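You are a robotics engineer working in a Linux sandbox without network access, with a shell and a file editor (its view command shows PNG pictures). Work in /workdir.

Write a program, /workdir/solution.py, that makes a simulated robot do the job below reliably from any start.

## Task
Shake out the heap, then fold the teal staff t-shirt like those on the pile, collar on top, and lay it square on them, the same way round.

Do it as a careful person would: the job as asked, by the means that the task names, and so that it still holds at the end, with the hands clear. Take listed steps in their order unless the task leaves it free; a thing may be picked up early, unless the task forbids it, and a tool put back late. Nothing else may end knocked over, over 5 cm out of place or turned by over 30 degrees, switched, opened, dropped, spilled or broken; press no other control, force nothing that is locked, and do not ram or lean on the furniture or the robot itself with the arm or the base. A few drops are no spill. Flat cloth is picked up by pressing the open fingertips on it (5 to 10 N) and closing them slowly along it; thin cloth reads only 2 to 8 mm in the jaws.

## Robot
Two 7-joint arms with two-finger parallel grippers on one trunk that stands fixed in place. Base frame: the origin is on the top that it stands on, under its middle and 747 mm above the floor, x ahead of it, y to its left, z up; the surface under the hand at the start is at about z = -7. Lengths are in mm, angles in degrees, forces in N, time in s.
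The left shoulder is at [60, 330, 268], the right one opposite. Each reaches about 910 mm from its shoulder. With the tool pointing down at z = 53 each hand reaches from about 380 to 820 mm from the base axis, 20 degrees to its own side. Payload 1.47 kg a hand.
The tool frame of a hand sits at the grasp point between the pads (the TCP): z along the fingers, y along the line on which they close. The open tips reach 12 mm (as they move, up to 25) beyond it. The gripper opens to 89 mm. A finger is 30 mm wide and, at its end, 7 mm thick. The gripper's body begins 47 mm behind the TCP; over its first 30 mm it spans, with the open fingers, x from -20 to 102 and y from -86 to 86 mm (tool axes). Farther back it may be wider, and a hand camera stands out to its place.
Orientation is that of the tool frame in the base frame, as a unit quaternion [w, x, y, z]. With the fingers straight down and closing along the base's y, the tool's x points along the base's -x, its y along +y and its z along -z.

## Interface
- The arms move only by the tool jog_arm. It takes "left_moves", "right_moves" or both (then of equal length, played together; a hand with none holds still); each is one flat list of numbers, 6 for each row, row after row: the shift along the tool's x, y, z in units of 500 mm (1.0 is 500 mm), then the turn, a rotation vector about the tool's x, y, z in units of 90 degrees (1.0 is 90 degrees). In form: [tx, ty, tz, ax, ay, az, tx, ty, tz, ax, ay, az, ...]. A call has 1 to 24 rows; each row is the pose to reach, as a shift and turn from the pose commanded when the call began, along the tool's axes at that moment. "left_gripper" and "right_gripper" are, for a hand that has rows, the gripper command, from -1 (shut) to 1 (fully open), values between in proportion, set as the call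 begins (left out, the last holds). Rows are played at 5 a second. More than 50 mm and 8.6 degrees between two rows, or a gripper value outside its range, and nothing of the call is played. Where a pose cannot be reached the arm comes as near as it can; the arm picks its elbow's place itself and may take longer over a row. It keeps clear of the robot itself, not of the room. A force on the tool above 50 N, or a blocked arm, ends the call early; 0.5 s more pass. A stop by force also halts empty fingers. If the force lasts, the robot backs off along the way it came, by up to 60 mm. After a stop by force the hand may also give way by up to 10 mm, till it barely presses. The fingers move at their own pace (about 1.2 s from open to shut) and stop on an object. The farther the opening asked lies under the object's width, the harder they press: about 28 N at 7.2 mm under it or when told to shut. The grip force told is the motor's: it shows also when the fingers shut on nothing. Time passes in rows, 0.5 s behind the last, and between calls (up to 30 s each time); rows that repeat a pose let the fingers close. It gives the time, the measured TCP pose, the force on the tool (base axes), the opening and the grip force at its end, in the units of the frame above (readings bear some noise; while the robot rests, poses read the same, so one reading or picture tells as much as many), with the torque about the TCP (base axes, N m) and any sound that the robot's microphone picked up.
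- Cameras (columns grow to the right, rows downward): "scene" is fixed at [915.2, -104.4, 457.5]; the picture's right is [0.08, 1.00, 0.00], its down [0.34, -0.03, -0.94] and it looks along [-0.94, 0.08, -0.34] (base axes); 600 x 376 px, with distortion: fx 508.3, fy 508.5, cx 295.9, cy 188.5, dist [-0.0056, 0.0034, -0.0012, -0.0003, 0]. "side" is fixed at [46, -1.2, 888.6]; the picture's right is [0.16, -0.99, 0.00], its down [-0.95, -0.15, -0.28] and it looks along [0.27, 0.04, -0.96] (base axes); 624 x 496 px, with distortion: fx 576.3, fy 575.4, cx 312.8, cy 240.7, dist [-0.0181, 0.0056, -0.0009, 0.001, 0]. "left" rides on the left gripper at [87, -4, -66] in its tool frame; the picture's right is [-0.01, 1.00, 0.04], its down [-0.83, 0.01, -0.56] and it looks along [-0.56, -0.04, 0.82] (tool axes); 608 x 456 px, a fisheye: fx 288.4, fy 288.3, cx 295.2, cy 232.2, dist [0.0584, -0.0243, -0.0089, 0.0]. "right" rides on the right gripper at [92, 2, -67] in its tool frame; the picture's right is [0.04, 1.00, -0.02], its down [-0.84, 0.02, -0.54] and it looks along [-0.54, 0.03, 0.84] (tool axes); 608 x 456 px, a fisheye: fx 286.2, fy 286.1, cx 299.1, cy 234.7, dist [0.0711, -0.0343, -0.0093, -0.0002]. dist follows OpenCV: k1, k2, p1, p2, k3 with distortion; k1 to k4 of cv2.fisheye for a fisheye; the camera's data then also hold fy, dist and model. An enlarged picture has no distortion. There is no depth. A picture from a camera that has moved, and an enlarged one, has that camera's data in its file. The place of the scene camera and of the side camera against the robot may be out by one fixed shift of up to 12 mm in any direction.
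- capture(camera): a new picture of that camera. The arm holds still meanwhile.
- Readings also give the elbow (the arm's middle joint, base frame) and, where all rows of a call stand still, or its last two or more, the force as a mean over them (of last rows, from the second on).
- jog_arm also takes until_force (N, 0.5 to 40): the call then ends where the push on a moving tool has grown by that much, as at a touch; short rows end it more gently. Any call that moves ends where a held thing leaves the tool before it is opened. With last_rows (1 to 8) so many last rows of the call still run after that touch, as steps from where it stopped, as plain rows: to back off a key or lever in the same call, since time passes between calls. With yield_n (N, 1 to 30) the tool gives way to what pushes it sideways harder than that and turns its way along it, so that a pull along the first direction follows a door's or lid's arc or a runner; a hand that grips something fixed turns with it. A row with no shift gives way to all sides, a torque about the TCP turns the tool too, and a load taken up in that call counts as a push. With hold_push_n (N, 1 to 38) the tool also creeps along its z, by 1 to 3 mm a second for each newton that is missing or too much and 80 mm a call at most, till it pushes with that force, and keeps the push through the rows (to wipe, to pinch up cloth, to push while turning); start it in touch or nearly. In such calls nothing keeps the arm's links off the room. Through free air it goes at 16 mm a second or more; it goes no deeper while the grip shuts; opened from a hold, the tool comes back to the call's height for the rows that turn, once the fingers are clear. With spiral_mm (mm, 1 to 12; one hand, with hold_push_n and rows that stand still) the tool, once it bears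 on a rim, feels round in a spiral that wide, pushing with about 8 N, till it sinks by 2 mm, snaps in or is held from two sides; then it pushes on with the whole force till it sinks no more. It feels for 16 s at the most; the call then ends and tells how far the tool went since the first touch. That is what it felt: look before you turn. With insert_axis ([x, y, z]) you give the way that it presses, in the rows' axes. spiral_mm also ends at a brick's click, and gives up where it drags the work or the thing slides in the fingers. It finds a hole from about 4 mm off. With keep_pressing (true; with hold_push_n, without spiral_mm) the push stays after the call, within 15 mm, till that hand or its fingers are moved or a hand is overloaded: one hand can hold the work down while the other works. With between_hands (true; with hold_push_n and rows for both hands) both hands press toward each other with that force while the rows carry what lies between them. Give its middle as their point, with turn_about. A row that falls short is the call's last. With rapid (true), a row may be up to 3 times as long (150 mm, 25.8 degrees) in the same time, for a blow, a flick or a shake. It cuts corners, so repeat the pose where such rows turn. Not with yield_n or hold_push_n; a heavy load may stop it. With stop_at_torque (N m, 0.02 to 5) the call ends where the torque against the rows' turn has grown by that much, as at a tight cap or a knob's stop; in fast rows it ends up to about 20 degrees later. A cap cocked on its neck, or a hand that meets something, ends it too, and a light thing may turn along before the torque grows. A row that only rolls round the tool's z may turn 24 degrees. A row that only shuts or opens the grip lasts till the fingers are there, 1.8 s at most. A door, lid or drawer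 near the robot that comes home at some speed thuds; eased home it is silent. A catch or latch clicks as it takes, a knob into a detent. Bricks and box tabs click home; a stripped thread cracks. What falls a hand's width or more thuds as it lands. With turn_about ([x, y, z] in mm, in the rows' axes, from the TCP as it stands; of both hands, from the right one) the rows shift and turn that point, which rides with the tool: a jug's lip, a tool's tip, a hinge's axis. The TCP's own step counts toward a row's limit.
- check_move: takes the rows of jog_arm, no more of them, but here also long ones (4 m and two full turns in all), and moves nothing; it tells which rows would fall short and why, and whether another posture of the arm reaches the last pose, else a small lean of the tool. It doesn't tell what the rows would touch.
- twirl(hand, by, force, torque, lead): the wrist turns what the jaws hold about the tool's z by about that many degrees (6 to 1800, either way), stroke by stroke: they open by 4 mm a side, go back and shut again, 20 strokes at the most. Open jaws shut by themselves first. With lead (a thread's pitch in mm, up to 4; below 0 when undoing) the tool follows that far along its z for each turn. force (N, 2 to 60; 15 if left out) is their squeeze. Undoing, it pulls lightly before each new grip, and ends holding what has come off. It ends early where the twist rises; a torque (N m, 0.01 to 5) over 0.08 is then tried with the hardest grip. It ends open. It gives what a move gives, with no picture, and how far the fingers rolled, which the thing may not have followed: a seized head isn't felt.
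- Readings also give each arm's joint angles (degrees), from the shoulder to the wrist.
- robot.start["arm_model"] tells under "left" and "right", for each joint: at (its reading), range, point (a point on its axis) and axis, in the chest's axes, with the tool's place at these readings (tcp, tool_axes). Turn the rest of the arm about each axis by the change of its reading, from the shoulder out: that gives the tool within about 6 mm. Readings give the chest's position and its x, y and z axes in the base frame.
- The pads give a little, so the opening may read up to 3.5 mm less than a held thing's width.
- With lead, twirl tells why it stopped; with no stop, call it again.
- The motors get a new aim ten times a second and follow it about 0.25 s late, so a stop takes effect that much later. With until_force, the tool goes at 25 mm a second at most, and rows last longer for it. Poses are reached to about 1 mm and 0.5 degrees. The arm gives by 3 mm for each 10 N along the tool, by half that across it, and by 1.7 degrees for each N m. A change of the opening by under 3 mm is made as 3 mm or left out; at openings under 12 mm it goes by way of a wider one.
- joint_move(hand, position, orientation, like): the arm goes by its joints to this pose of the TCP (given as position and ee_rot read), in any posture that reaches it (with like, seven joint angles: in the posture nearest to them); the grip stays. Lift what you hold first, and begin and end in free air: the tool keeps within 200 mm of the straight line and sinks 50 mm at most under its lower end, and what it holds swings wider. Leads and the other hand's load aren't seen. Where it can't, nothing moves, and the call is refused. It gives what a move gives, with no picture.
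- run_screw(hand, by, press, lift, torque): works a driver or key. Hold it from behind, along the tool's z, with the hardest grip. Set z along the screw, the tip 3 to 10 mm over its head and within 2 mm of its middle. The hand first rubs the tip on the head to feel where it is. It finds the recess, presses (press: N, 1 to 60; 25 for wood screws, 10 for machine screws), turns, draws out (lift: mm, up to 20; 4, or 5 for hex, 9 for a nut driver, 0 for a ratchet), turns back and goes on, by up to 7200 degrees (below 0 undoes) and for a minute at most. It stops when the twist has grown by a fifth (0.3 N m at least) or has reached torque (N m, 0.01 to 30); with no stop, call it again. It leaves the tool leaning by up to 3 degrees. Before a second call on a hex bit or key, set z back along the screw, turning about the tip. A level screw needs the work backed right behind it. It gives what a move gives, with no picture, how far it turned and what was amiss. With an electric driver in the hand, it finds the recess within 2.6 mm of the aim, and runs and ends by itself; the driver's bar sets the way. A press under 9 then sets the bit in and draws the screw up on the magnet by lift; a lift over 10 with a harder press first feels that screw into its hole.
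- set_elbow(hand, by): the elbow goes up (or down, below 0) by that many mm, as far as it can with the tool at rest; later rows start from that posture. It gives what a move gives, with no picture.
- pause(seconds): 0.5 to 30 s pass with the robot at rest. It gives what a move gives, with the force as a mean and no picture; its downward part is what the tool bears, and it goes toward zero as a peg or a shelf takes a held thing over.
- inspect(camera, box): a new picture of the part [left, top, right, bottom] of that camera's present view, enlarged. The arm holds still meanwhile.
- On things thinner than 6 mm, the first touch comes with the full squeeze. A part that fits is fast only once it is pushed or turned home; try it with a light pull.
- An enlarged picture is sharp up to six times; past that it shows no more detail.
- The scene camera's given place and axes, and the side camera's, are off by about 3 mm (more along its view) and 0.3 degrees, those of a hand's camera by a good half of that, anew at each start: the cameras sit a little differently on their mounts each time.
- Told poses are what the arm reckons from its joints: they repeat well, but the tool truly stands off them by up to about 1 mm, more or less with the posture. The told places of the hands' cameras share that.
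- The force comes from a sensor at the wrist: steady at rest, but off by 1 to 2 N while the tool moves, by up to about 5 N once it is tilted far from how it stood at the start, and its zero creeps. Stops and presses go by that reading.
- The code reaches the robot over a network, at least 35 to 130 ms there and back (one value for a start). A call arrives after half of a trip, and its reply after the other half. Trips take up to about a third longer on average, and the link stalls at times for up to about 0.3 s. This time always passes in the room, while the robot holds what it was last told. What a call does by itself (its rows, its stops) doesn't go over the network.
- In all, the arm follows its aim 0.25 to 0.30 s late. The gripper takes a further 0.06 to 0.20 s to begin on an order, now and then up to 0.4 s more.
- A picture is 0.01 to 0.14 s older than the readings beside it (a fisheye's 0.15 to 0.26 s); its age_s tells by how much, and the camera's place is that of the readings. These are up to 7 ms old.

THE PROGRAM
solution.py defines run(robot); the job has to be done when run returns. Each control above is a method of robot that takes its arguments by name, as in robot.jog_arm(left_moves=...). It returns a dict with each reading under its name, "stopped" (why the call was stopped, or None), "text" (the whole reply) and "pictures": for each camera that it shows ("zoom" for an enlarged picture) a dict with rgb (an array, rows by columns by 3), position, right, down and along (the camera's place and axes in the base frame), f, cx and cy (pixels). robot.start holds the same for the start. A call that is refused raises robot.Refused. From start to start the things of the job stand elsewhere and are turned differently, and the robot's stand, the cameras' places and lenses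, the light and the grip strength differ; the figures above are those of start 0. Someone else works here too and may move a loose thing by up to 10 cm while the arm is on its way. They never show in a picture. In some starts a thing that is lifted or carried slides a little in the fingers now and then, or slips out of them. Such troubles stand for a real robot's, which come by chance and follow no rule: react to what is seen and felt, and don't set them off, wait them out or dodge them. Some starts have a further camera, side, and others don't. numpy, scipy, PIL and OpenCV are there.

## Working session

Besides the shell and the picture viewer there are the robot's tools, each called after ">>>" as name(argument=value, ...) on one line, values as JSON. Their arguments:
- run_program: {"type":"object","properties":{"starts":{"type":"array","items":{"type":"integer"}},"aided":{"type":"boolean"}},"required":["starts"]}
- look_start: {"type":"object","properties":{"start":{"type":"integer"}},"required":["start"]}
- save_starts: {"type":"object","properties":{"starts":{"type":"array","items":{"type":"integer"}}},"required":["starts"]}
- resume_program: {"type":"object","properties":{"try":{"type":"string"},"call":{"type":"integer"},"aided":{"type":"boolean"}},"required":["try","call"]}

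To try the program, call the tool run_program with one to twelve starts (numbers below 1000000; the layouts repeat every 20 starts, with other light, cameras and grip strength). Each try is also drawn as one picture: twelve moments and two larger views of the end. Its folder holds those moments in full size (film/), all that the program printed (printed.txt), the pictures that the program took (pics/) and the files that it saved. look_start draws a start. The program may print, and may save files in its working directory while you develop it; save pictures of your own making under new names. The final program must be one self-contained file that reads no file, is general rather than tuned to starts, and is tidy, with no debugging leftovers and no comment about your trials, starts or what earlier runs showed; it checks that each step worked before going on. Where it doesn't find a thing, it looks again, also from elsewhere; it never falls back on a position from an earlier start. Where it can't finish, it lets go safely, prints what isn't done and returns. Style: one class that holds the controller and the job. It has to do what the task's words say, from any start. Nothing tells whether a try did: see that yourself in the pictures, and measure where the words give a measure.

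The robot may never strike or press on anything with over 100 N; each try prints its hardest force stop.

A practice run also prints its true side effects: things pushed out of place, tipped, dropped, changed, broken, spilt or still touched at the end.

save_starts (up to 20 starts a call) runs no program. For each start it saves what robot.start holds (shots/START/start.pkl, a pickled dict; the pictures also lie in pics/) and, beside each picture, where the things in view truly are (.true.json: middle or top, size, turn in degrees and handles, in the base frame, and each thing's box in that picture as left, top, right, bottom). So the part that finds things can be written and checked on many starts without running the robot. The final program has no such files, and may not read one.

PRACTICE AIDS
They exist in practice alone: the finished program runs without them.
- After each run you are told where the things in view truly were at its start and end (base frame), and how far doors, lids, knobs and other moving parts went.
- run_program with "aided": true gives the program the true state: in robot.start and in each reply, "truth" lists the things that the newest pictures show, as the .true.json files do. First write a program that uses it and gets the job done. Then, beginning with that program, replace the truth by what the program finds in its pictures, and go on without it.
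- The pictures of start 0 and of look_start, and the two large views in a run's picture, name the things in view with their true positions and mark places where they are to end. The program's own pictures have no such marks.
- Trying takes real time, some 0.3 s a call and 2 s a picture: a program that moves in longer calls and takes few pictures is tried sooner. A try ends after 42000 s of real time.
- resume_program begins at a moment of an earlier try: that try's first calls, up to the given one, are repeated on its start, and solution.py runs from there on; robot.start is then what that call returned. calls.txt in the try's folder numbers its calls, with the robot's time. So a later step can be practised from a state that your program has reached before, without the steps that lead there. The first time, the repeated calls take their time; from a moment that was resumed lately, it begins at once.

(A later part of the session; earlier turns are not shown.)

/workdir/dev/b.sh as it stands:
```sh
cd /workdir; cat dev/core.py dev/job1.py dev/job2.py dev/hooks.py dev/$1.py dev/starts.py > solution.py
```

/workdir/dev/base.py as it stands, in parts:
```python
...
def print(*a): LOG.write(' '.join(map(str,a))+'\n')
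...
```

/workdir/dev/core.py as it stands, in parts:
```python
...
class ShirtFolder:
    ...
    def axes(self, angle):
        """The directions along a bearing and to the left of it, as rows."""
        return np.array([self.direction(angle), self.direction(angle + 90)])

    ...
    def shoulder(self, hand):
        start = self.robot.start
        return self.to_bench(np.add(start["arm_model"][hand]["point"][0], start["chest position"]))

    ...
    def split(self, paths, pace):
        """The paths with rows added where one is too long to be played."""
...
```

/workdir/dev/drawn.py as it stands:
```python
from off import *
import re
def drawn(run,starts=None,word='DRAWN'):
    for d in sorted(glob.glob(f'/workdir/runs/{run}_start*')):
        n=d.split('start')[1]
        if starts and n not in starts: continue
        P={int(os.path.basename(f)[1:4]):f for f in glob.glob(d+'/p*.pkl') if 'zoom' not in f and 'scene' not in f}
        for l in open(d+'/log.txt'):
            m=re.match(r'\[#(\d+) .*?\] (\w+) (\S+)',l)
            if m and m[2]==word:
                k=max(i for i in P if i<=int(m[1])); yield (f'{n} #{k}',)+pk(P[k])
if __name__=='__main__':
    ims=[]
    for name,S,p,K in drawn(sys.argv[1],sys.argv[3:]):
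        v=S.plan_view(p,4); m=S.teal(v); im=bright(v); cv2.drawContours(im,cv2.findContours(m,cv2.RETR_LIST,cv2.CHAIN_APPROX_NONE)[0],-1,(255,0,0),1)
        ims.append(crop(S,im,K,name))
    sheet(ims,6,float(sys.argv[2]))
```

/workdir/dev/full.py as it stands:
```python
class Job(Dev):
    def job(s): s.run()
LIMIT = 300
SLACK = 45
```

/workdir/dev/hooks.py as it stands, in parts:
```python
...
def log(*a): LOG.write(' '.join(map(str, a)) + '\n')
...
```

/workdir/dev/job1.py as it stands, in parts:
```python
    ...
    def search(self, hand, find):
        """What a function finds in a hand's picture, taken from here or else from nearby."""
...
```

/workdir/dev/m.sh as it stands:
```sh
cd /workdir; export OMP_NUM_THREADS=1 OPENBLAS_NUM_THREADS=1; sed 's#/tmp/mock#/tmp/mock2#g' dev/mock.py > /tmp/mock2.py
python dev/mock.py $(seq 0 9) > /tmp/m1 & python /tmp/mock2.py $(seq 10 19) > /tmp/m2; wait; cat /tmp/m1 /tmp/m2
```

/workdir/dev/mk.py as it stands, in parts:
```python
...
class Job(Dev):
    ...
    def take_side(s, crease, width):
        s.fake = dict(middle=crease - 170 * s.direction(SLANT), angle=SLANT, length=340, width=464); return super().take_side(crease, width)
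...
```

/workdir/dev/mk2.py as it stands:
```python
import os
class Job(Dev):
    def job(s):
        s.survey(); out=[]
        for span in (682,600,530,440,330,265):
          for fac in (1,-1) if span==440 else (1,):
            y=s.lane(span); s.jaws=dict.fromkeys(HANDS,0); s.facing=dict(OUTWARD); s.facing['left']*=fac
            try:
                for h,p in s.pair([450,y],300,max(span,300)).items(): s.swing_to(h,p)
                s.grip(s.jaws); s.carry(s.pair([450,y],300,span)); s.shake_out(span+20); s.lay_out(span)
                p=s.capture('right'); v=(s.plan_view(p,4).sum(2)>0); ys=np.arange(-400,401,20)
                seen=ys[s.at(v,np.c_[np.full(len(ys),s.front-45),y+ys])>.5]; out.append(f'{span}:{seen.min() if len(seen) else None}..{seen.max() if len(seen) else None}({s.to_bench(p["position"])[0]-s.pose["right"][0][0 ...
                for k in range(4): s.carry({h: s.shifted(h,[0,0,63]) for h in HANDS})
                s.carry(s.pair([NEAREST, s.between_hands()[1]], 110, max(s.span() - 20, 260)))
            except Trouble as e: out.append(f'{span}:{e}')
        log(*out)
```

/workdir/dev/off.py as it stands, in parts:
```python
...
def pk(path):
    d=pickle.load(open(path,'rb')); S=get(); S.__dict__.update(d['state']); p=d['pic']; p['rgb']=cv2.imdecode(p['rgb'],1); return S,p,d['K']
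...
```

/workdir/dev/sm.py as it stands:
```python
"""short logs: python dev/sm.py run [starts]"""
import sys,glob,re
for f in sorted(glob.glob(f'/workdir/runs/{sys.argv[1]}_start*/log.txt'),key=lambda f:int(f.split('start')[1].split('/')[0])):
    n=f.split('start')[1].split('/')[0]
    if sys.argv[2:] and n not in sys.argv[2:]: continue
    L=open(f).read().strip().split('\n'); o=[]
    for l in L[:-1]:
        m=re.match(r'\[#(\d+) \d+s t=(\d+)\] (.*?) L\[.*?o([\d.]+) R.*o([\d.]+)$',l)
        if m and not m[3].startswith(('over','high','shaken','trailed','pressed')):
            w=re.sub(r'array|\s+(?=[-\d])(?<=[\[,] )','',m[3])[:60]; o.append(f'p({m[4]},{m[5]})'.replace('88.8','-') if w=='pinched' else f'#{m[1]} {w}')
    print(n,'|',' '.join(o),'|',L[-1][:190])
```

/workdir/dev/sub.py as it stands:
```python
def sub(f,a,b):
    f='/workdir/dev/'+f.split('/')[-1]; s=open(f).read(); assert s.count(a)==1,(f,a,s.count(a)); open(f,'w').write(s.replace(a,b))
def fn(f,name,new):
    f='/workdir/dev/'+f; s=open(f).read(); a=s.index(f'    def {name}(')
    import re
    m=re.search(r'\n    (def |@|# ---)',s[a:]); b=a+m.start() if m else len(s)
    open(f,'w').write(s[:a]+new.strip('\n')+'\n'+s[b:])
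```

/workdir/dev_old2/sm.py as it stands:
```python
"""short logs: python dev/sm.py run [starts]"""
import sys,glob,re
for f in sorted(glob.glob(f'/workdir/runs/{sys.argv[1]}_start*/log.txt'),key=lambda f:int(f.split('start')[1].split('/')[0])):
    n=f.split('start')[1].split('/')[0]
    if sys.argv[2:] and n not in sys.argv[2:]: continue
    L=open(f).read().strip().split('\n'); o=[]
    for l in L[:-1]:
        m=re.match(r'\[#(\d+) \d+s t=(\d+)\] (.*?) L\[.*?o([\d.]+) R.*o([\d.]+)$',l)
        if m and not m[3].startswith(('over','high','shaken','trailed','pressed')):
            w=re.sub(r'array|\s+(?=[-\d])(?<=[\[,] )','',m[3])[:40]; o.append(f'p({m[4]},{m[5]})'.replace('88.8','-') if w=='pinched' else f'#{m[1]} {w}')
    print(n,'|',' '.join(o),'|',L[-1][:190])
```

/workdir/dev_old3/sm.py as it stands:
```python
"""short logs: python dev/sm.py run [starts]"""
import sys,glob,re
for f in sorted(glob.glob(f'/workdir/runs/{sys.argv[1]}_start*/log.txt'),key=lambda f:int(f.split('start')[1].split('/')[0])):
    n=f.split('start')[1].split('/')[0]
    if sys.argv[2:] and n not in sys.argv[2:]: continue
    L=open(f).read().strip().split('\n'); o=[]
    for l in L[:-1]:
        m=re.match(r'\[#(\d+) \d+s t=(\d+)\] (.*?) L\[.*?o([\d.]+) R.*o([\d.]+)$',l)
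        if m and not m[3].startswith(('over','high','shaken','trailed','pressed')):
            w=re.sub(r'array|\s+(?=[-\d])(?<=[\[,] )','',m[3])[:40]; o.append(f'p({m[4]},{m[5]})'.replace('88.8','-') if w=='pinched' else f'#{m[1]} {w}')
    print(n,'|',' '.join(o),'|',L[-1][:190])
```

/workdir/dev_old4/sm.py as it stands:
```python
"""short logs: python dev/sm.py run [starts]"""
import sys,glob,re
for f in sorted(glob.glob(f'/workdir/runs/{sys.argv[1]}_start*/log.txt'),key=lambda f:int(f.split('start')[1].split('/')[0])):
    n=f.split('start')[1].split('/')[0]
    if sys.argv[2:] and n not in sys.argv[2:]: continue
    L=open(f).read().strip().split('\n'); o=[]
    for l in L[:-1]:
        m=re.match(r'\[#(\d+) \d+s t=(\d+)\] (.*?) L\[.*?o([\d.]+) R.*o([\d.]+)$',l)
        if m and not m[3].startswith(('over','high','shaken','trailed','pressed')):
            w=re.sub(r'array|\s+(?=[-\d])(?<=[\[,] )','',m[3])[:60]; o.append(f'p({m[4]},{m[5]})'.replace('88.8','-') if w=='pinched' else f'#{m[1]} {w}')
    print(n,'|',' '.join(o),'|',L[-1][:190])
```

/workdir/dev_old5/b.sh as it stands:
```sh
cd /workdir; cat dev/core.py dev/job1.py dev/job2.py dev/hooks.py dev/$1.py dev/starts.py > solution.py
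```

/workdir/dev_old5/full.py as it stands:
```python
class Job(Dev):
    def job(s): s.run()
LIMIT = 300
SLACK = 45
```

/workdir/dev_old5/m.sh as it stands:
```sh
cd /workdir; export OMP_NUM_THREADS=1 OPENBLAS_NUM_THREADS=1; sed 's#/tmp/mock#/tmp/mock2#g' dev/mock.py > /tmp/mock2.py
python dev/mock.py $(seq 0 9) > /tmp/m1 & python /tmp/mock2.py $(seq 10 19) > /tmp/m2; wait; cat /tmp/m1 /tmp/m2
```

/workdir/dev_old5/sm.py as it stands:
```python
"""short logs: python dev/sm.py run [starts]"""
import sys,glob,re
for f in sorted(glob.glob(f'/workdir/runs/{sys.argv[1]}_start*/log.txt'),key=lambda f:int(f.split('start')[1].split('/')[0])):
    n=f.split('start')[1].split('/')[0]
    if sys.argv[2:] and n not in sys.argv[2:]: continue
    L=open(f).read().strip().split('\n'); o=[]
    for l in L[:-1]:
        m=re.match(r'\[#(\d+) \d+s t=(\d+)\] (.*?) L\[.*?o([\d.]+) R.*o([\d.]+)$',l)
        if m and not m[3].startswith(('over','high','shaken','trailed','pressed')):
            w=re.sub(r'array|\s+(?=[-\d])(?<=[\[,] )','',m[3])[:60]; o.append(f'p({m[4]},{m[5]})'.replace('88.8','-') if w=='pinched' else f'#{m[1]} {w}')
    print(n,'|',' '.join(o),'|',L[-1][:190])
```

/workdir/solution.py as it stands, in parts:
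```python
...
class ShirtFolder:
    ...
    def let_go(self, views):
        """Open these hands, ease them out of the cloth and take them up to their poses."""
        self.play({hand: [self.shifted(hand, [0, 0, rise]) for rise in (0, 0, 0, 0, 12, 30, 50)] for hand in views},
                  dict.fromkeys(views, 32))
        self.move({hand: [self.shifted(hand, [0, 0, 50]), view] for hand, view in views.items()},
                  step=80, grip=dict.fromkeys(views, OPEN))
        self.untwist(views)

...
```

View /workdir/v/a.jpg

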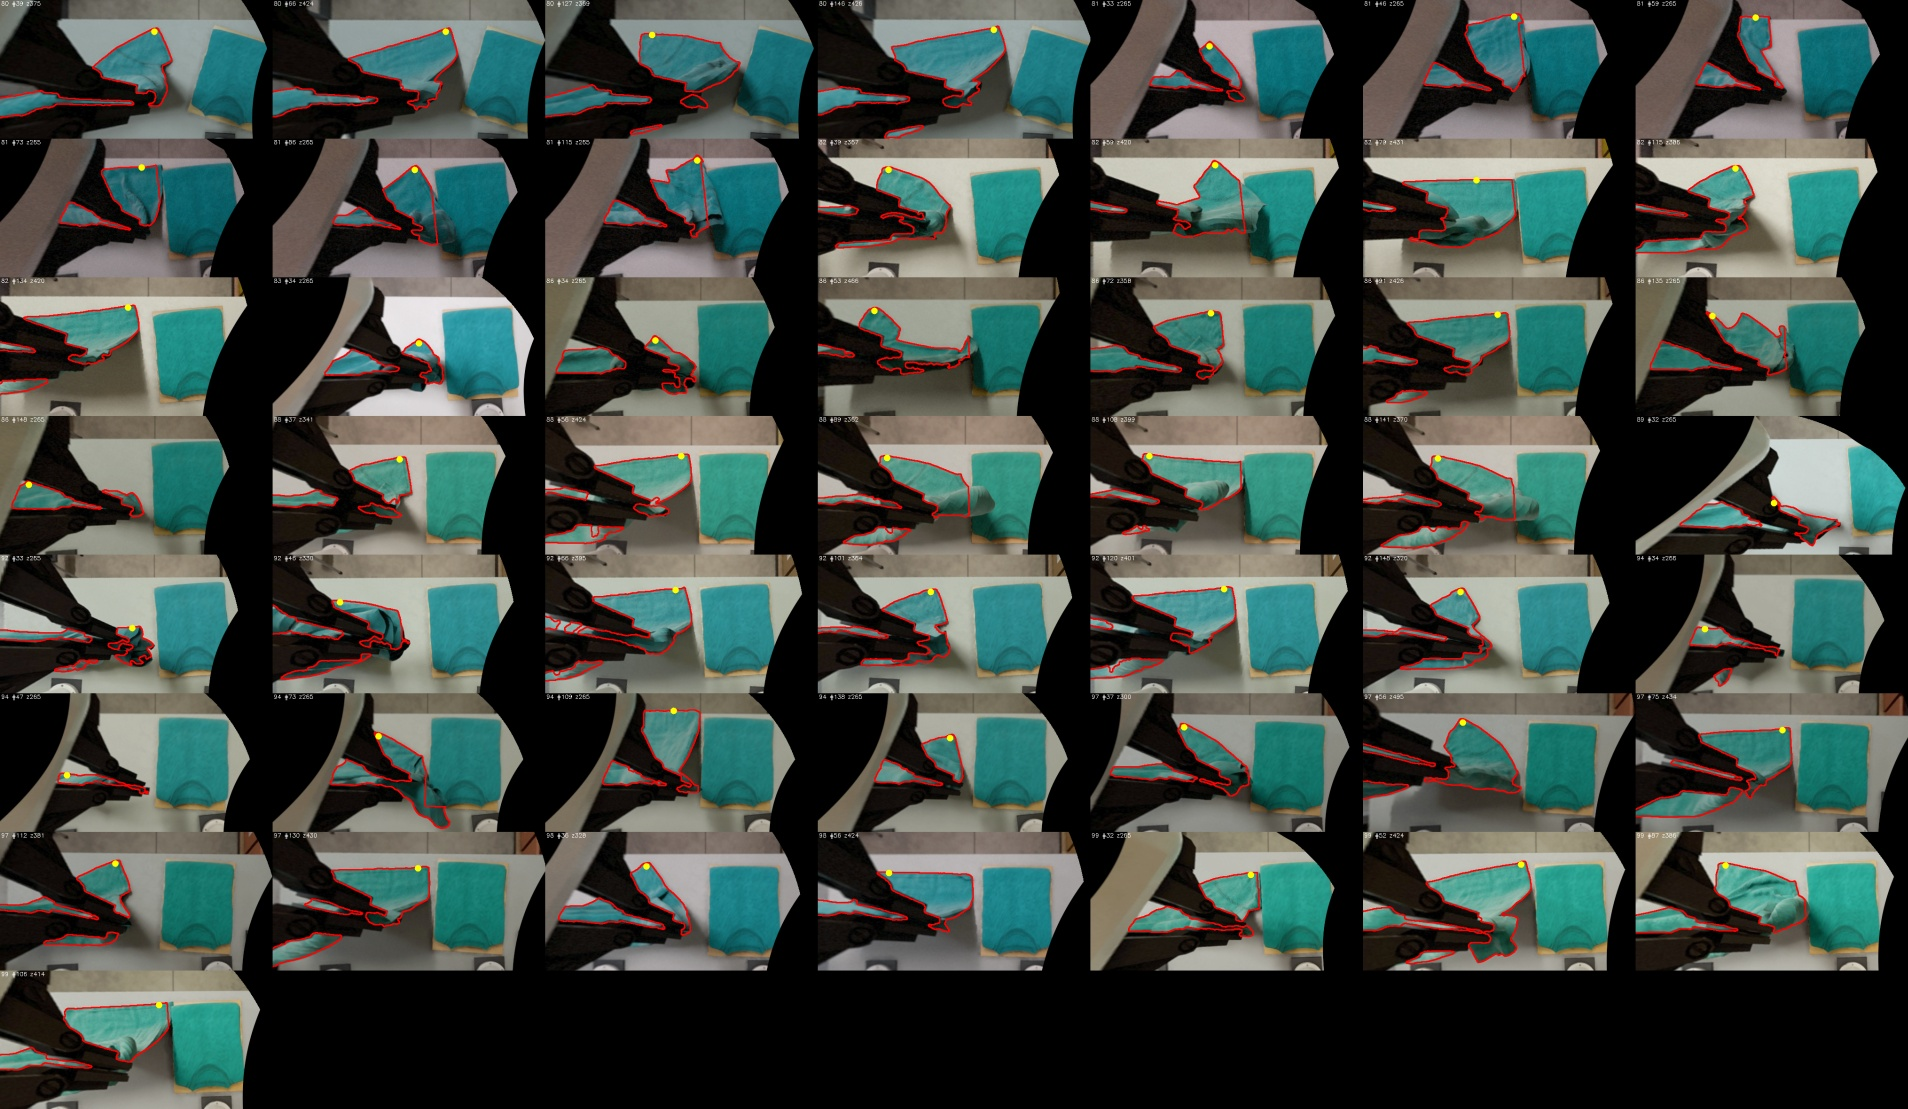

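```bash
cd /workdir/dev && cat > /tmp/r.py <<'E'
import sys; sys.path.insert(0,'/workdir/dev')
from drawn import *
for run in ('015','016'):
  for name,S,p,K in drawn(run,None,'TURNED'):
    n,k=name.split(' #'); z=glob.glob(f'/workdir/runs/{run}_start{n}/p{int(k)+1:03d}_zoom.pkl')[0]
    S.capture=lambda c:p; S.enlarge=lambda *a:pk(z)[1]; S.pinch=lambda *a:True
    x=min(S.front-45,555); sh=S.shoulder('right'); end=np.array([x,min(sh[1]+np.sqrt(700**2-(x-sh[0])**2),S.inner+290)])+np.array([30,-S.pile['width']/2])@S.axes(-20)
    def tr(f,e,a):
        if f.f_code.co_name=='take_side':
            def loc(f,e,a):
                if e=='return': print(name,{k:np.round(v).tolist() for k,v in f.f_locals.items() if k in('length','askew','angle','neck')},K[4,:2].round())
                return loc
            return loc
    w=float(re.search(r'HALVED \[\S+ (\S+)\]',open(f'/workdir/runs/{run}_start{n}/log.txt').read())[1])
    sys.settrace(tr)
    try: S.take_side(end,w)
    except Exception as e: print('  ',e)
    sys.settrace(None)
E
python /tmp/r.py; cd ..; sed -i 's/s.lay_out(span)/s.lay_out(span,620)/; s/(682,600,530,440,330,265)/(682,600,530,480,440,265)/; s/if span==440/if span in (440,480)/' dev/mk2.py; sh dev/b.sh mk2; sh dev/m.sh | cut -c1-260; sh dev/b.sh mk; sh dev/m.sh | grep -vc DONE
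```

```text
63 #58 {'angle': -14.0, 'length': 357.0} [246. 199.]
   the front of the collar doesn't show
64 #81 {'angle': -20.0, 'length': 325.0, 'neck': [234.0, 152.0], 'askew': -3.0} [235. 156.]
71 #100 {'angle': -21.0, 'length': 330.0, 'neck': [233.0, 126.0], 'askew': -24.0} [236. 136.]
76 #123 {'angle': -16.0, 'length': 361.0, 'neck': [208.0, 134.0], 'askew': 1.0} [211. 142.]
83 #102 {'angle': -16.0, 'length': 341.0, 'neck': [210.0, 80.0], 'askew': -44.0} [221. 101.]
89 #92 {'angle': -17.0, 'length': 347.0, 'neck': [214.0, -52.0], 'askew': -22.0} [240. -44.]
98 #94 {'angle': -20.0, 'length': 333.0, 'neck': [218.0, 146.0], 'askew': -1.0} [223. 135.]
0 t 221 gap (69, 98, ()) j3 16 0 | 682:-380..400(14) 600:-400..400(14) 530:-400..400(11) 480:-340..280(30) 480:-340..280(30) 440:-400..400(22) 440:-400..400(22) 265:-360..400(3)
1 t 219 gap (94, 128, ()) j3 21 0 | 682:-400..400(-3) 600:-400..360(-3) 530:-400..400(-7) 480:-400..400(2) 480:-400..400(2) 440:-400..400(0) 440:-400..400(0) 265:-340..400(0)
2 t 220 gap (82, 127, ()) j3 17 0 | 682:-400..400(-17) 600:-400..400(-17) 530:-400..400(-18) 480:-400..400(0) 480:-400..400(0) 440:-400..400(0) 440:-400..400(0) 265:-340..400(-0)
3 t 220 gap (95, 128, ()) j3 25 0 | 682:-400..400(16) 600:-400..400(16) 530:-400..400(9) 480:-400..400(18) 480:-400..400(18) 440:-400..400(10) 440:-400..400(10) 265:-340..400(0)
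4 t 219 gap (96, 128, ()) j3 21 0 | 682:-400..400(-5) 600:-400..400(-5) 530:-400..400(-14) 480:-400..400(0) 480:-400..400(0) 440:-400..400(0) 440:-400..400(0) 265:-340..400(-0)
5 t 218 gap (91, 127, ()) j3 17 0 | 682:-400..400(-12) 600:-400..400(-12) 530:-400..400(-14) 480:-400..400(0) 480:-400..400(0) 440:-400..400(0) 440:-400..400(0) 265:-340..400(-0)
6 t 220 gap (96, 127, ()) j3 21 0 | 682:-400..400(-2) 600:-400..400(-2) 530:-400..400(-12) 480:-400..400(1) 480:-400..400(1) 440:-400..400(0) 440:-400..400(0) 265:-360..400(-0)
7 t 218 gap (96, 126, ()) j3 20 0 | 682:-400..400(-9) 600:-400..400(-9) 530:-400..400(-16) 480:-400..400(0) 480:-400..400(0) 440:-400..400(0) 440:-400..400(0) 265:-340..400(-0)
8 t 219 gap (80, 124, ()) j3 16 0 | 682:-400..400(-13) 600:-400..400(-13) 530:-400..400(-15) 480:-400..400(0) 480:-400..400(0) 440:-400..400(0) 440:-400..400(0) 265:-360..400(-0)
9 t 220 gap (57, 128, (12, 13)) j3 16 0 | 682:-300..360(17) 600:-340..320(17) 530:-400..400(17) 480:-380..360(30) 480:-380..360(30) 440:-400..400(26) 440:-400..400(26) 265:-380..400(9)
10 t 219 gap (92, 128, ()) j3 23 0 | 682:-400..400(4) 600:-400..400(4) 530:-400..400(-4) 480:-400..400(5) 480:-400..400(5) 440:-400..400(0) 440:-400..400(0) 265:-340..400(0)
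11 t 219 gap (94, 128, ()) j3 17 0 | 682:-400..400(-7) 600:-400..400(-7) 530:-400..400(-10) 480:-400..400(0) 480:-400..400(0) 440:-400..400(0) 440:-400..400(0) 265:-340..400(-0)
12 t 221 gap (82, 128, ()) j3 17 0 | 682:-400..400(-15) 600:-400..400(-15) 530:-400..400(-18) 480:-400..400(0) 480:-400..400(0) 440:-400..400(0) 440:-400..400(0) 265:-340..400(-0)
13 t 216 gap (91, 124, ()) j3 18 0 | 682:-400..400(-12) 600:-400..400(-12) 530:-400..400(-14) 480:-400..400(0) 480:-400..400(0) 440:-400..400(0) 440:-400..400(0) 265:-360..400(-0)
14 t 217 gap (95, 127, ()) j3 21 0 | 682:-400..400(-5) 600:-400..400(-5) 530:-400..400(-8) 480:-400..400(2) 480:-400..400(2) 440:-400..400(0) 440:-400..400(0) 265:-340..400(0)
15 t 220 gap (86, 128, ()) j3 16 0 | 682:-400..400(-12) 600:-400..400(-12) 530:-400..400(-15) 480:-400..400(0) 480:-400..400(0) 440:-400..400(0) 440:-400..400(0) 265:-360..400(-0)
16 t 221 gap (88, 127, ()) j3 20 0 | 682:-400..400(-8) 600:-400..400(-8) 530:-400..400(-14) 480:-400..400(0) 480:-400..400(0) 440:-400..400(0) 440:-400..400(0) 265:-340..400(-0)
17 t 220 gap (96, 128, ()) j3 19 0 | 682:-400..400(-4) 600:-400..400(-4) 530:-400..400(-7) 480:-400..400(0) 480:-400..400(0) 440:-400..400(0) 440:-400..400(0) 265:-360..400(-0)
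18 t 220 gap (82, 128, ()) j3 18 0 | 682:-400..380(-5) 600:-400..360(-5) 530:-400..400(-8) 480:-400..400(0) 480:-400..400(0) 440:-400..400(0) 440:-400..400(0) 265:-320..400(-0)
19 t 220 gap (77, 68, ()) j3 21 0 | 682:-400..400(10) 600:-400..400(10) 530:-400..400(4) 480:-400..400(17) 480:-400..400(17) 440:-400..400(10) 440:-400..400(10) 265:-340..400(0)
0
```

```bash
cd /workdir && sed -i 's/LIMIT = 300/LIMIT = 330/' dev/full.py && sh dev/b.sh full && python -m pyflakes solution.py 2>/dev/null | head
```

```text
(no output)
```

>>> run_program(starts=[100,101,103,105,107,108,109,110,113,114,116,119], aided=true)

```text
start 100: the program ran to its end; ended at 224 s after 104 calls; force stops 0; side effects: none; picture: runs/018_start100/film.png
truly, at the start (base frame, mm): teal staff t-shirt middle [278.0, -43.0, 32.0], its own corners (two of the hem, then the upper outer ends) [[282.0, 49.0, -5.0], [319.0, -49.0, -5.0], [163.0, 23.0, 7.0], [355.0, 30.0, -6.0]], the middle of its top edge [271.0, -162.0, -2.0], 13% lying open; folded teal t-shirt middle [374.0, -372.0, 29.0]; folded teal t-shirt middle [379.0, -379.0, 11.0]; shirt board middle [378.0, -377.0, -3.0], turned 76.0 degrees
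truly, at the end (base frame, mm): teal staff t-shirt middle [401.0, -380.0, 55.0], its own corners (two of the hem, then the upper outer ends) [[280.0, -364.0, 41.0], [288.0, -323.0, 42.0], [321.0, -405.0, 68.0], [395.0, -380.0, 40.0]], the middle of its top edge [219.0, -353.0, 41.0], 28% lying open
The shirt lies folded on the pile.

start 101: the program ran to its end; ended at 331 s after 171 calls; force stops 0; side effects: none; picture: runs/018_start101/film.png
truly, at the start (base frame, mm): teal staff t-shirt middle [302.0, 123.0, 33.0], its own corners (two of the hem, then the upper outer ends) [[229.0, 224.0, -2.0], [227.0, 165.0, 18.0], [182.0, 204.0, 6.0], [370.0, 174.0, -6.0]], the middle of its top edge [260.0, 6.0, -2.0], 14% lying open; folded teal t-shirt middle [345.0, -284.0, 29.0]; folded teal t-shirt middle [352.0, -290.0, 10.0]; shirt board middle [350.0, -288.0, -3.0], turned 89.0 degrees
truly, at the end (base frame, mm): teal staff t-shirt middle [373.0, -285.0, 53.0], its own corners (two of the hem, then the upper outer ends) [[236.0, -285.0, 42.0], [263.0, -238.0, 46.0], [328.0, -339.0, 48.0], [332.0, -240.0, 47.0]], the middle of its top edge [196.0, -286.0, 41.0], 28% lying open
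Setback: stopped in row 6 (right hand): the held thing left the tool; the commanded pose is now the measured one.
The shirt lies folded on the pile.

start 103: the program ran to its end; ended at 365 s after 191 calls; force stops 0; side effects: none; picture: runs/018_start103/film.png
truly, at the start (base frame, mm): teal staff t-shirt middle [299.0, 49.0, 32.0], its own corners (two of the hem, then the upper outer ends) [[298.0, 99.0, -6.0], [312.0, -7.0, -6.0], [167.0, 128.0, -6.0], [362.0, 66.0, -6.0]], the middle of its top edge [191.0, 17.0, -6.0], 14% lying open; folded teal t-shirt middle [333.0, -317.0, 29.0]; folded teal t-shirt middle [339.0, -323.0, 10.0]; shirt board middle [337.0, -321.0, -3.0], turned 88.0 degrees
truly, at the end (base frame, mm): teal staff t-shirt middle [416.0, -331.0, 54.0], its own corners (two of the hem, then the upper outer ends) [[445.0, -223.0, 40.0], [523.0, -379.0, 23.0], [293.0, -390.0, 49.0], [324.0, -281.0, 43.0]], the middle of its top edge [200.0, -324.0, 41.0], 26% lying open
Setback: a corner of the hem wasn't caught.
Setback: the shirt sticks out beyond the pile.

start 105: the program ran to its end; ended at 340 s after 182 calls; force stops 0; side effects: staff tee is still touched; picture: runs/018_start105/film.png
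truly, at the start (base frame, mm): teal staff t-shirt middle [263.0, 171.0, 36.0], its own corners (two of the hem, then the upper outer ends) [[272.0, 268.0, 0.0], [310.0, 161.0, 0.0], [158.0, 235.0, 12.0], [352.0, 233.0, -1.0]], the middle of its top edge [261.0, 44.0, 3.0], 14% lying open; folded teal t-shirt middle [356.0, -216.0, 35.0]; folded teal t-shirt middle [362.0, -222.0, 16.0]; shirt board middle [361.0, -220.0, 2.0], turned 84.0 degrees
truly, at the end (base frame, mm): teal staff t-shirt middle [302.0, 149.0, 19.0], its own corners (two of the hem, then the upper outer ends) [[381.0, 59.0, 0.0], [207.0, -92.0, 33.0], [545.0, -29.0, 0.0], [246.0, 478.0, 79.0]], the middle of its top edge [429.0, 336.0, 0.0], 43% lying open; folded teal t-shirt middle [356.0, -215.0, 34.0]; folded teal t-shirt middle [362.0, -222.0, 15.0]; shirt board middle [361.0, -220.0, 2.0], turned 84.0 degrees
Setback: stopped in row 8 (left hand): the held thing left the tool; the commanded pose is now the measured one.
Setback: a corner of the hem wasn't caught.

start 107: the program ran to its end; ended at 338 s after 166 calls; force stops 0; side effects: staff tee is still touched; picture: runs/018_start107/film.png
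truly, at the start (base frame, mm): teal staff t-shirt middle [248.0, 117.0, 42.0], its own corners (two of the hem, then the upper outer ends) [[252.0, 23.0, 2.0], [230.0, 128.0, 0.0], [369.0, 31.0, 10.0], [186.0, 51.0, -1.0]], the middle of its top edge [285.0, 224.0, 3.0], 12% lying open; folded teal t-shirt middle [362.0, -194.0, 34.0]; folded teal t-shirt middle [368.0, -200.0, 15.0]; shirt board middle [366.0, -198.0, 2.0], turned 87.0 degrees
truly, at the end (base frame, mm): teal staff t-shirt middle [311.0, 266.0, 11.0], its own corners (two of the hem, then the upper outer ends) [[229.0, 56.0, 32.0], [253.0, 483.0, 83.0], [436.0, 519.0, 17.0], [405.0, 48.0, -1.0]], the middle of its top edge [511.0, 245.0, 0.0], 47% lying open; folded teal t-shirt middle [362.0, -194.0, 34.0]; shirt board middle [366.0, -198.0, 2.0], turned 87.0 degrees; folded teal t-shirt middle [368.0, -200.0, 15.0]

start 108: the program ran to its end; ended at 334 s after 153 calls; force stops 0; side effects: staff tee is still touched; picture: runs/018_start108/film.png
truly, at the start (base frame, mm): teal staff t-shirt middle [195.0, 172.0, 42.0], its own corners (two of the hem, then the upper outer ends) [[209.0, 80.0, 1.0], [176.0, 182.0, -1.0], [325.0, 101.0, 10.0], [140.0, 100.0, -1.0]], the middle of its top edge [219.0, 284.0, 2.0], 12% lying open; folded teal t-shirt middle [351.0, -177.0, 34.0]; folded teal t-shirt middle [358.0, -182.0, 15.0]; shirt board middle [356.0, -180.0, 2.0], turned 94.0 degrees
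truly, at the end (base frame, mm): teal staff t-shirt middle [375.0, 339.0, 140.0], its own corners (two of the hem, then the upper outer ends) [[436.0, 331.0, 25.0], [353.0, 79.0, -1.0], [387.0, 233.0, -1.0], [406.0, 418.0, 419.0]], the middle of its top edge [306.0, 366.0, 189.0], 17% lying open; folded teal t-shirt middle [351.0, -177.0, 34.0]; shirt board middle [356.0, -180.0, 2.0], turned 94.0 degrees; folded teal t-shirt middle [358.0, -182.0, 15.0]
Setback: stopped in row 12 (right hand): the held thing left the tool; the commanded pose is now the measured one.
Setback: a corner of the hem wasn't caught.
Setback: the right hand got no hold of the shirt.

start 109: the program ran to its end; ended at 227 s after 112 calls; force stops 0; side effects: none; picture: runs/018_start109/film.png
truly, at the start (base frame, mm): teal staff t-shirt middle [240.0, -63.0, 42.0], its own corners (two of the hem, then the upper outer ends) [[251.0, -156.0, 2.0], [222.0, -53.0, 0.0], [368.0, -139.0, 10.0], [183.0, -133.0, -1.0]], the middle of its top edge [268.0, 48.0, 3.0], 12% lying open; folded teal t-shirt middle [389.0, -449.0, 34.0]; folded teal t-shirt middle [396.0, -454.0, 15.0]; shirt board middle [394.0, -453.0, 2.0], turned 95.0 degrees
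truly, at the end (base frame, mm): teal staff t-shirt middle [419.0, -437.0, 61.0], its own corners (two of the hem, then the upper outer ends) [[268.0, -485.0, 46.0], [317.0, -417.0, 51.0], [405.0, -402.0, 61.0], [323.0, -392.0, 44.0]], the middle of its top edge [252.0, -459.0, 49.0], 24% lying open
The shirt lies folded on the pile.

start 110: the program ran to its end; ended at 261 s after 133 calls; force stops 0; side effects: none; picture: runs/018_start110/film.png
truly, at the start (base frame, mm): teal staff t-shirt middle [298.0, 110.0, 30.0], its own corners (two of the hem, then the upper outer ends) [[295.0, 205.0, -6.0], [236.0, 178.0, -8.0], [174.0, 190.0, 2.0], [360.0, 168.0, -8.0]], the middle of its top edge [258.0, -4.0, -5.0], 14% lying open; folded teal t-shirt middle [345.0, -224.0, 27.0]; folded teal t-shirt middle [350.0, -231.0, 8.0]; shirt board middle [349.0, -229.0, -5.0], turned 78.0 degrees
truly, at the end (base frame, mm): teal staff t-shirt middle [361.0, -227.0, 51.0], its own corners (two of the hem, then the upper outer ends) [[230.0, -253.0, 38.0], [227.0, -200.0, 38.0], [265.0, -276.0, 57.0], [352.0, -208.0, 38.0]], the middle of its top edge [208.0, -198.0, 50.0], 25% lying open
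The shirt lies folded on the pile.

start 113: the program ran to its end; ended at 347 s after 166 calls; force stops 0; side effects: staff tee is still touched; picture: runs/018_start113/film.png
truly, at the start (base frame, mm): teal staff t-shirt middle [264.0, 192.0, 34.0], its own corners (two of the hem, then the upper outer ends) [[263.0, 269.0, -7.0], [284.0, 156.0, -6.0], [119.0, 181.0, -6.0], [331.0, 239.0, -8.0]], the middle of its top edge [230.0, 61.0, -4.0], 14% lying open; folded teal t-shirt middle [337.0, -201.0, 28.0]; folded teal t-shirt middle [343.0, -207.0, 9.0]; shirt board middle [342.0, -205.0, -4.0], turned 87.0 degrees
truly, at the end (base frame, mm): teal staff t-shirt middle [353.0, 309.0, 130.0], its own corners (two of the hem, then the upper outer ends) [[246.0, 54.0, 387.0], [276.0, 500.0, 429.0], [447.0, 500.0, 10.0], [491.0, 127.0, -2.0]], the middle of its top edge [564.0, 343.0, -7.0], 41% lying open
Setback: a corner of the hem wasn't caught.

start 114: the program ran to its end; ended at 358 s after 184 calls; force stops 0; side effects: staff tee is still touched; picture: runs/018_start114/film.png
truly, at the start (base frame, mm): teal staff t-shirt middle [290.0, 120.0, 31.0], its own corners (two of the hem, then the upper outer ends) [[310.0, 212.0, -7.0], [247.0, 137.0, 10.0], [190.0, 206.0, 2.0], [373.0, 178.0, -8.0]], the middle of its top edge [263.0, 10.0, -5.0], 12% lying open; folded teal t-shirt middle [361.0, -254.0, 27.0]; folded teal t-shirt middle [367.0, -260.0, 8.0]
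truly, at the end (base frame, mm): teal staff t-shirt middle [415.0, 171.0, 15.0], its own corners (two of the hem, then the upper outer ends) [[581.0, -21.0, 0.0], [205.0, -34.0, 4.0], [413.0, 144.0, 10.0], [496.0, 320.0, 10.0]], the middle of its top edge [472.0, 197.0, -7.0], 21% lying open; folded teal t-shirt middle [362.0, -254.0, 27.0]; shirt board middle [365.0, -258.0, -5.0], turned 81.0 degrees; folded teal t-shirt middle [367.0, -260.0, 8.0]
Setback: stopped in row 3 (left hand): the held thing left the tool; the commanded pose is now the measured one.

start 116: the program ran to its end; ended at 365 s after 171 calls; force stops 0; side effects: staff tee is still touched; picture: runs/018_start116/film.png
truly, at the start (base frame, mm): teal staff t-shirt middle [283.0, 141.0, 32.0], its own corners (two of the hem, then the upper outer ends) [[266.0, 267.0, -4.0], [192.0, 215.0, -4.0], [154.0, 217.0, 3.0], [341.0, 210.0, -7.0]], the middle of its top edge [251.0, 27.0, -4.0], 13% lying open; folded teal t-shirt middle [350.0, -220.0, 28.0]; folded teal t-shirt middle [358.0, -223.0, 9.0]; shirt board middle [356.0, -222.0, -4.0], turned 110.0 degrees
truly, at the end (base frame, mm): teal staff t-shirt middle [286.0, 241.0, 11.0], its own corners (two of the hem, then the upper outer ends) [[491.0, 51.0, -7.0], [218.0, -36.0, 17.0], [425.0, 316.0, -7.0], [198.0, 432.0, -2.0]], the middle of its top edge [240.0, 486.0, 69.0], 36% lying open; folded teal t-shirt middle [358.0, -223.0, 9.0]; folded teal t-shirt middle [351.0, -220.0, 28.0]; shirt board middle [356.0, -222.0, -4.0], turned 110.0 degrees

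start 119: the program ran to its end; ended at 345 s after 170 calls; force stops 0; side effects: staff tee is still touched; picture: runs/018_start119/film.png
truly, at the start (base frame, mm): teal staff t-shirt middle [241.0, 3.0, 38.0], its own corners (two of the hem, then the upper outer ends) [[246.0, -90.0, -2.0], [223.0, 14.0, -4.0], [364.0, -80.0, 6.0], [180.0, -64.0, -5.0]], the middle of its top edge [275.0, 112.0, -1.0], 12% lying open; folded teal t-shirt middle [351.0, -296.0, 30.0]; folded teal t-shirt middle [357.0, -302.0, 11.0]; shirt board middle [355.0, -300.0, -2.0], turned 90.0 degrees
truly, at the end (base frame, mm): teal staff t-shirt middle [311.0, 35.0, 15.0], its own corners (two of the hem, then the upper outer ends) [[259.0, 397.0, -4.0], [399.0, 78.0, 3.0], [238.0, -222.0, 40.0], [537.0, 209.0, 0.0]], the middle of its top edge [458.0, -146.0, -3.0], 41% lying open; folded teal t-shirt middle [350.0, -296.0, 30.0]; folded teal t-shirt middle [357.0, -302.0, 11.0]; shirt board middle [355.0, -300.0, -2.0], turned 90.0 degrees; orange plug middle [225.0, -584.0, 5.0], turned 89.0 degrees; blue plug middle [198.0, -600.0, 5.0], turned 90.0 degrees; green plug middle [211.0, -618.0, 5.0], turned 88.0 degrees
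Setback: a corner of the hem wasn't caught.
```

```bash
cd /workdir && python dev/sm.py 018 | sed 's/PILEMOVED[^p]*//; s/#[0-9]* DRAWN 55 /D/g; s/#[0-9]* DRAWN/D/g; s/LAID False//g; s/#[0-9]* stretched/\n S/g; s/#[0-9]* hang/hang/g; s/stopped in row/row/g; s/the held.\{10,16\} //g; s/TimeoutE.*//; s/DONE L.*/DONE/'
```

```text
100 | #8 p(7.6,-) hang 567 p(5.2,2.8) hang 759 p(4.4,2.8) 
 S 682 Dz265 [-64. -107.] #39  p(4.0,4.0) 
 S 650 Dz299 [-64. -141.] #60  p(2.4,3.2) 
 S 453 D 2 z406 [-10.  12.] #75 COLLAR [595.  44.] true [596.  25.] False #76 CLOTH 612 p(4.0,6.8) #82 HALVED [340. 432.] p(6.8,7.6) #92 TURNED (138,357) #100 DRAPED x | [#104 5362s t=223] DONE
101 | #8 p(6.8,88.7) hang 685 p(4.0,8.7) hang 705 p(6.5,8.0) 
 S 657 Dz337 [-62. -53.] #43  p(4.8,3.6) 
 S 631 Dz418 [-54. -160.] #69 LAID True p(4.0,1.1) 
 S 462 #77 TROUBLE row 6 (right hand): hang 756 p(3.6,4.4) 
 S 682 Dz361 [-66. 137.] #109  p(4.0,4.0) 
 S 682 Dz427 [-58. 189.] #132 LAID True p(4.0,4.8) 
 S 453 D 2 z394 [-6. -52.] #142 COLLAR [595. 268.] true [591. 269.] False #143 CLOTH 600 p(4.0,7.2) #149 HALVED [331. 481.] p(7.6,8.0) #158 TURNED (138,368) #167 DRAPED x | [#171 7488s t=330] DONE
103 | #8 p(13.3,88.7) hang 440 p(10.9,8.8) hang 656 p(5.4,8.5) 
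 S 614 Dz265 [-232.  -73.] #39  p(4.1,4.1) 
 S 570 Dz435 [-56.  55.] #62  p(4.8,4.1) 
 S 682 Dz438 [-76. -146.] #86 LAID True p(4.4,0.0) #90 TROUBLE a corner of the hem wasn't caught hang 757 p(3.1,4.8) 
 S 682 Dz308 [-58.  75.] #120  p(3.7,4.1) 
 S 649 Dz417 [-58. -224.] #147 LAID True p(2.7,4.4) 
 S 433 D 2 z426 [-12. -55.] #163 COLLAR [596. 178.] true [598. 172.] False #164 CLOTH 633 p(6.5,6.5) #170 HALVED [323. 472.] p(4.4,6.1) #179 TURNED (124,351) #188 DRAPED x #191 TROUBLE the shirt sticks out beyond the pile | [#191 8182s t=365] 
105 | #8 p(3.6,-) #12 TROUBLE row 8 (left hand): p(7.6,-) hang 499 p(6.8,4.0) hang 750 p(6.4,4.0) 
 S 682 Dz325 [-60. 158.] #54  p(5.2,3.6) 
 S 682 Dz421 [-62. 167.] #80 LAID True p(4.0,0.0) #84 TROUBLE a corner of the hem wasn't caught hang 750 p(3.6,5.6) 
 S 682 Dz265 [-148.  123.] #107  p(1.6,5.2) 
 S 682 Dz518 [94. 109.] #134  p(0.8,6.8) 
 S 682 Dz518 [  18. -252.] #160  p(4.0,4.8) 
 S 679 Dz304 [-58. -206.] #179  p(3.2,5.2) | [#182 7542s t=340] 
107 | #8 p(7.3,88.9) hang 736 p(6.6,11.2) hang 647 p(4.5,10.1) 
 S 634 Dz266 [-152.  -83.] #37  p(3.8,3.8) 
 S 544 Dz512 [-62.  70.] #60  p(4.5,3.1) 
 S 682 Dz379 [-66. -119.] #83  p(4.5,3.8) 
 S 682 Dz437 [-70. -181.] #109 LAID True p(3.8,4.9) 
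 S 451 D 2 z395 [-20. -46.] #119 COLLAR None true [573. 283.] True 
 S 453 D 2 z395 [-14. -24.] #125 COLLAR [584. 303.] true [581. 292.] True #126 SWAP x p(4.5,3.8) 
 S 451 D 2 z428 [-16.  70.] #144 COLLAR None true [572. 274.] False 
 S 452 D 2 z427 [-10.  73.] #154 COLLAR None true [577. 277.] False Dz474 [-88.  64.] #163  p(3.5,2.8) | [#166 7791s t=338] 
108 | #8 p(7.0,88.9) hang 752 p(6.6,4.7) #21 TROUBLE row 12 (right hand): p(7.4,88.9) hang 658 p(6.2,7.4) hang 699 p(4.7,6.2) 
 S 682 Dz377 [-56. -107.] #62  p(4.3,3.9) 
 S 682 Dz442 [-66. -157.] #88 LAID True p(0.0,0.0) #92 TROUBLE a corner of the hem wasn't caught p(3.9,88.9) hang 756 p(3.9,6.2) hang 701 p(10.1,5.5) 
 S 653 Dz265 [-160.  -25.] #126  p(9.0,0.0) p(9.0,0.0) p(9.0,0.0) #141 TROUBLE the right hand got no hold of the shirt hang 680 p(8.2,6.2) | [#153 7551s t=334] 
109 | #8 p(6.0,-) hang 762 p(4.8,5.5) hang 772 p(4.8,5.3) 
 S 682 Dz302 [-62. -105.] #44  p(4.4,4.4) 
 S 675 Dz433 [-66. -174.] #71 LAID True p(3.9,2.8) 
 S 458 D 2 z412 [-10.  -1.] #83 COLLAR [584. 112.] true [585. 108.] False #84 CLOTH 610 p(4.4,4.4) #90 HALVED [323. 463.] p(6.9,6.9) #100 TURNED (132,374) #108 DRAPED x | [#112 4491s t=226] DONE
110 | #8 p(8.4,88.7) hang 499 p(5.5,4.8) hang 795 p(4.0,4.4) 
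 S 682 Dz390 [-68. 124.] #50  p(4.4,3.6) 
 S 682 Dz438 [-102.  118.] #74 LAID True p(2.5,4.0) 
 S 463 D 2 z428 [-4. 42.] #88 COLLAR [598. 230.] true [598. 237.] True #89 SWAP x p(3.2,5.1) 
 S 450 D 2 z423 [-8. 38.] #106 COLLAR [589. 217.] true [588. 212.] False #107 CLOTH 625 p(4.0,6.1) #113 HALVED [311. 447.] p(6.8,7.2) #121 TURNED (123,341) #129 DRAPED x | [#133 5426s t=261] DONE
113 | #8 p(5.9,88.7) hang 719 p(2.5,4.3) hang 690 p(8.7,4.0) 
 S 609 Dz265 [-220.  144.] #36  p(4.7,3.7) 
 S 569 Dz374 [-68. -59.] #57  p(3.7,3.1) 
 S 682 Dz444 [-100.  -44.] #81 LAID True p(0.0,2.8) #85 TROUBLE a corner of the hem wasn't caught hang 782 p(4.7,1.9) 
 S 682 Dz340 [-70. -72.] #114  p(4.7,4.0) 
 S 664 Dz444 [-88. -125.] #138 LAID True p(5.9,2.8) 
 S 447 D 2 z447 [-10.  69.] #152 COLLAR [563. 299.] true [561. 304.] True #153 SWAP x p(5.3,4.3) 
 S 431 D 2 z415 [-22.  -3.] #166 COLLAR None true [547. 370.] False | [#166 7481s t=347] 
114 | #8 p(7.2,-) hang 526 p(6.0,6.4) hang 720 p(4.4,5.6) 
 S 682 Dz385 [-66.  87.] #51  p(4.0,4.0) 
 S 546 Dz496 [-58. -63.] #77  p(4.8,3.6) 
 S 682 Dz432 [-98. 145.] #101 LAID True p(1.2,3.6) #106 TROUBLE row 3 (left hand): hang 767 p(6.4,2.4) 
 S 682 Dz265 [-94. -119.] #128  p(5.2,0.0) p(5.2,6.4) 
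 S 612 Dz313 [-62. -171.] #153  p(4.0,2.4) 
 S 439 D 2 z449 [-12. -53.] #176 COLLAR [596. 278.] true [600. 277.] True #177 SWAP x p(5.2,4.8) | [#184 7813s t=358] 
116 | #8 p(4.9,88.7) hang 727 p(4.1,5.2) hang 725 p(4.9,4.9) 
 S 682 Dz265 [-108. -161.] #38  p(4.3,0.0) p(4.3,4.1) 
 S 628 Dz315 [-64. -140.] #60  p(4.3,3.2) 
 S 457 D 2 z414 [-10. -20.] #75 COLLAR None true [567. 277.] True Dz460 [-66.  -9.] #84  p(4.1,6.7) 
 S 682 Dz265 [-124. -963.] #99  p(4.3,4.9) 
 S 635 Dz265 [-76. 171.] #114  p(3.5,4.1) 
 S 670 Dz265 [-84. -977.] #128  p(3.5,2.3) 
 S 449 D 2 z392 [-8. 22.] #141 COLLAR None true [593. 327.] True Dz443 [-66.  15.] #153  p(5.2,2.3) 
 S 682 Dz265 [-68. -131.] #168  p(4.1,4.1) | [#171 7536s t=365] 
119 | #8 p(7.0,89.0) hang 733 p(6.1,7.7) hang None hang 651 p(4.8,6.4) 
 S 595 Dz267 [-216.   80.] #40  p(4.5,3.8) 
 S 441 D 2 z345 [-94. 177.] #49 COLLAR None true [228. 347.] False Dz345 [-92. 175.] #55  p(4.8,3.5) 
 S 682 Dz340 [-56. 129.] #79  p(4.8,3.2) 
 S 675 Dz379 [-56. -34.] #101 LAID True p(6.1,0.0) #105 TROUBLE a corner of the hem wasn't caught hang 755 p(1.9,6.4) 
 S 682 Dz265 [-128.  111.] #129  p(3.8,3.8) 
 S 596 Dz275 [-56. -195.] #147  p(3.2,4.5) 
 S 674 Dz322 [-62.  10.] #167  p(3.8,3.8) | [#170 7731s t=345] 
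```

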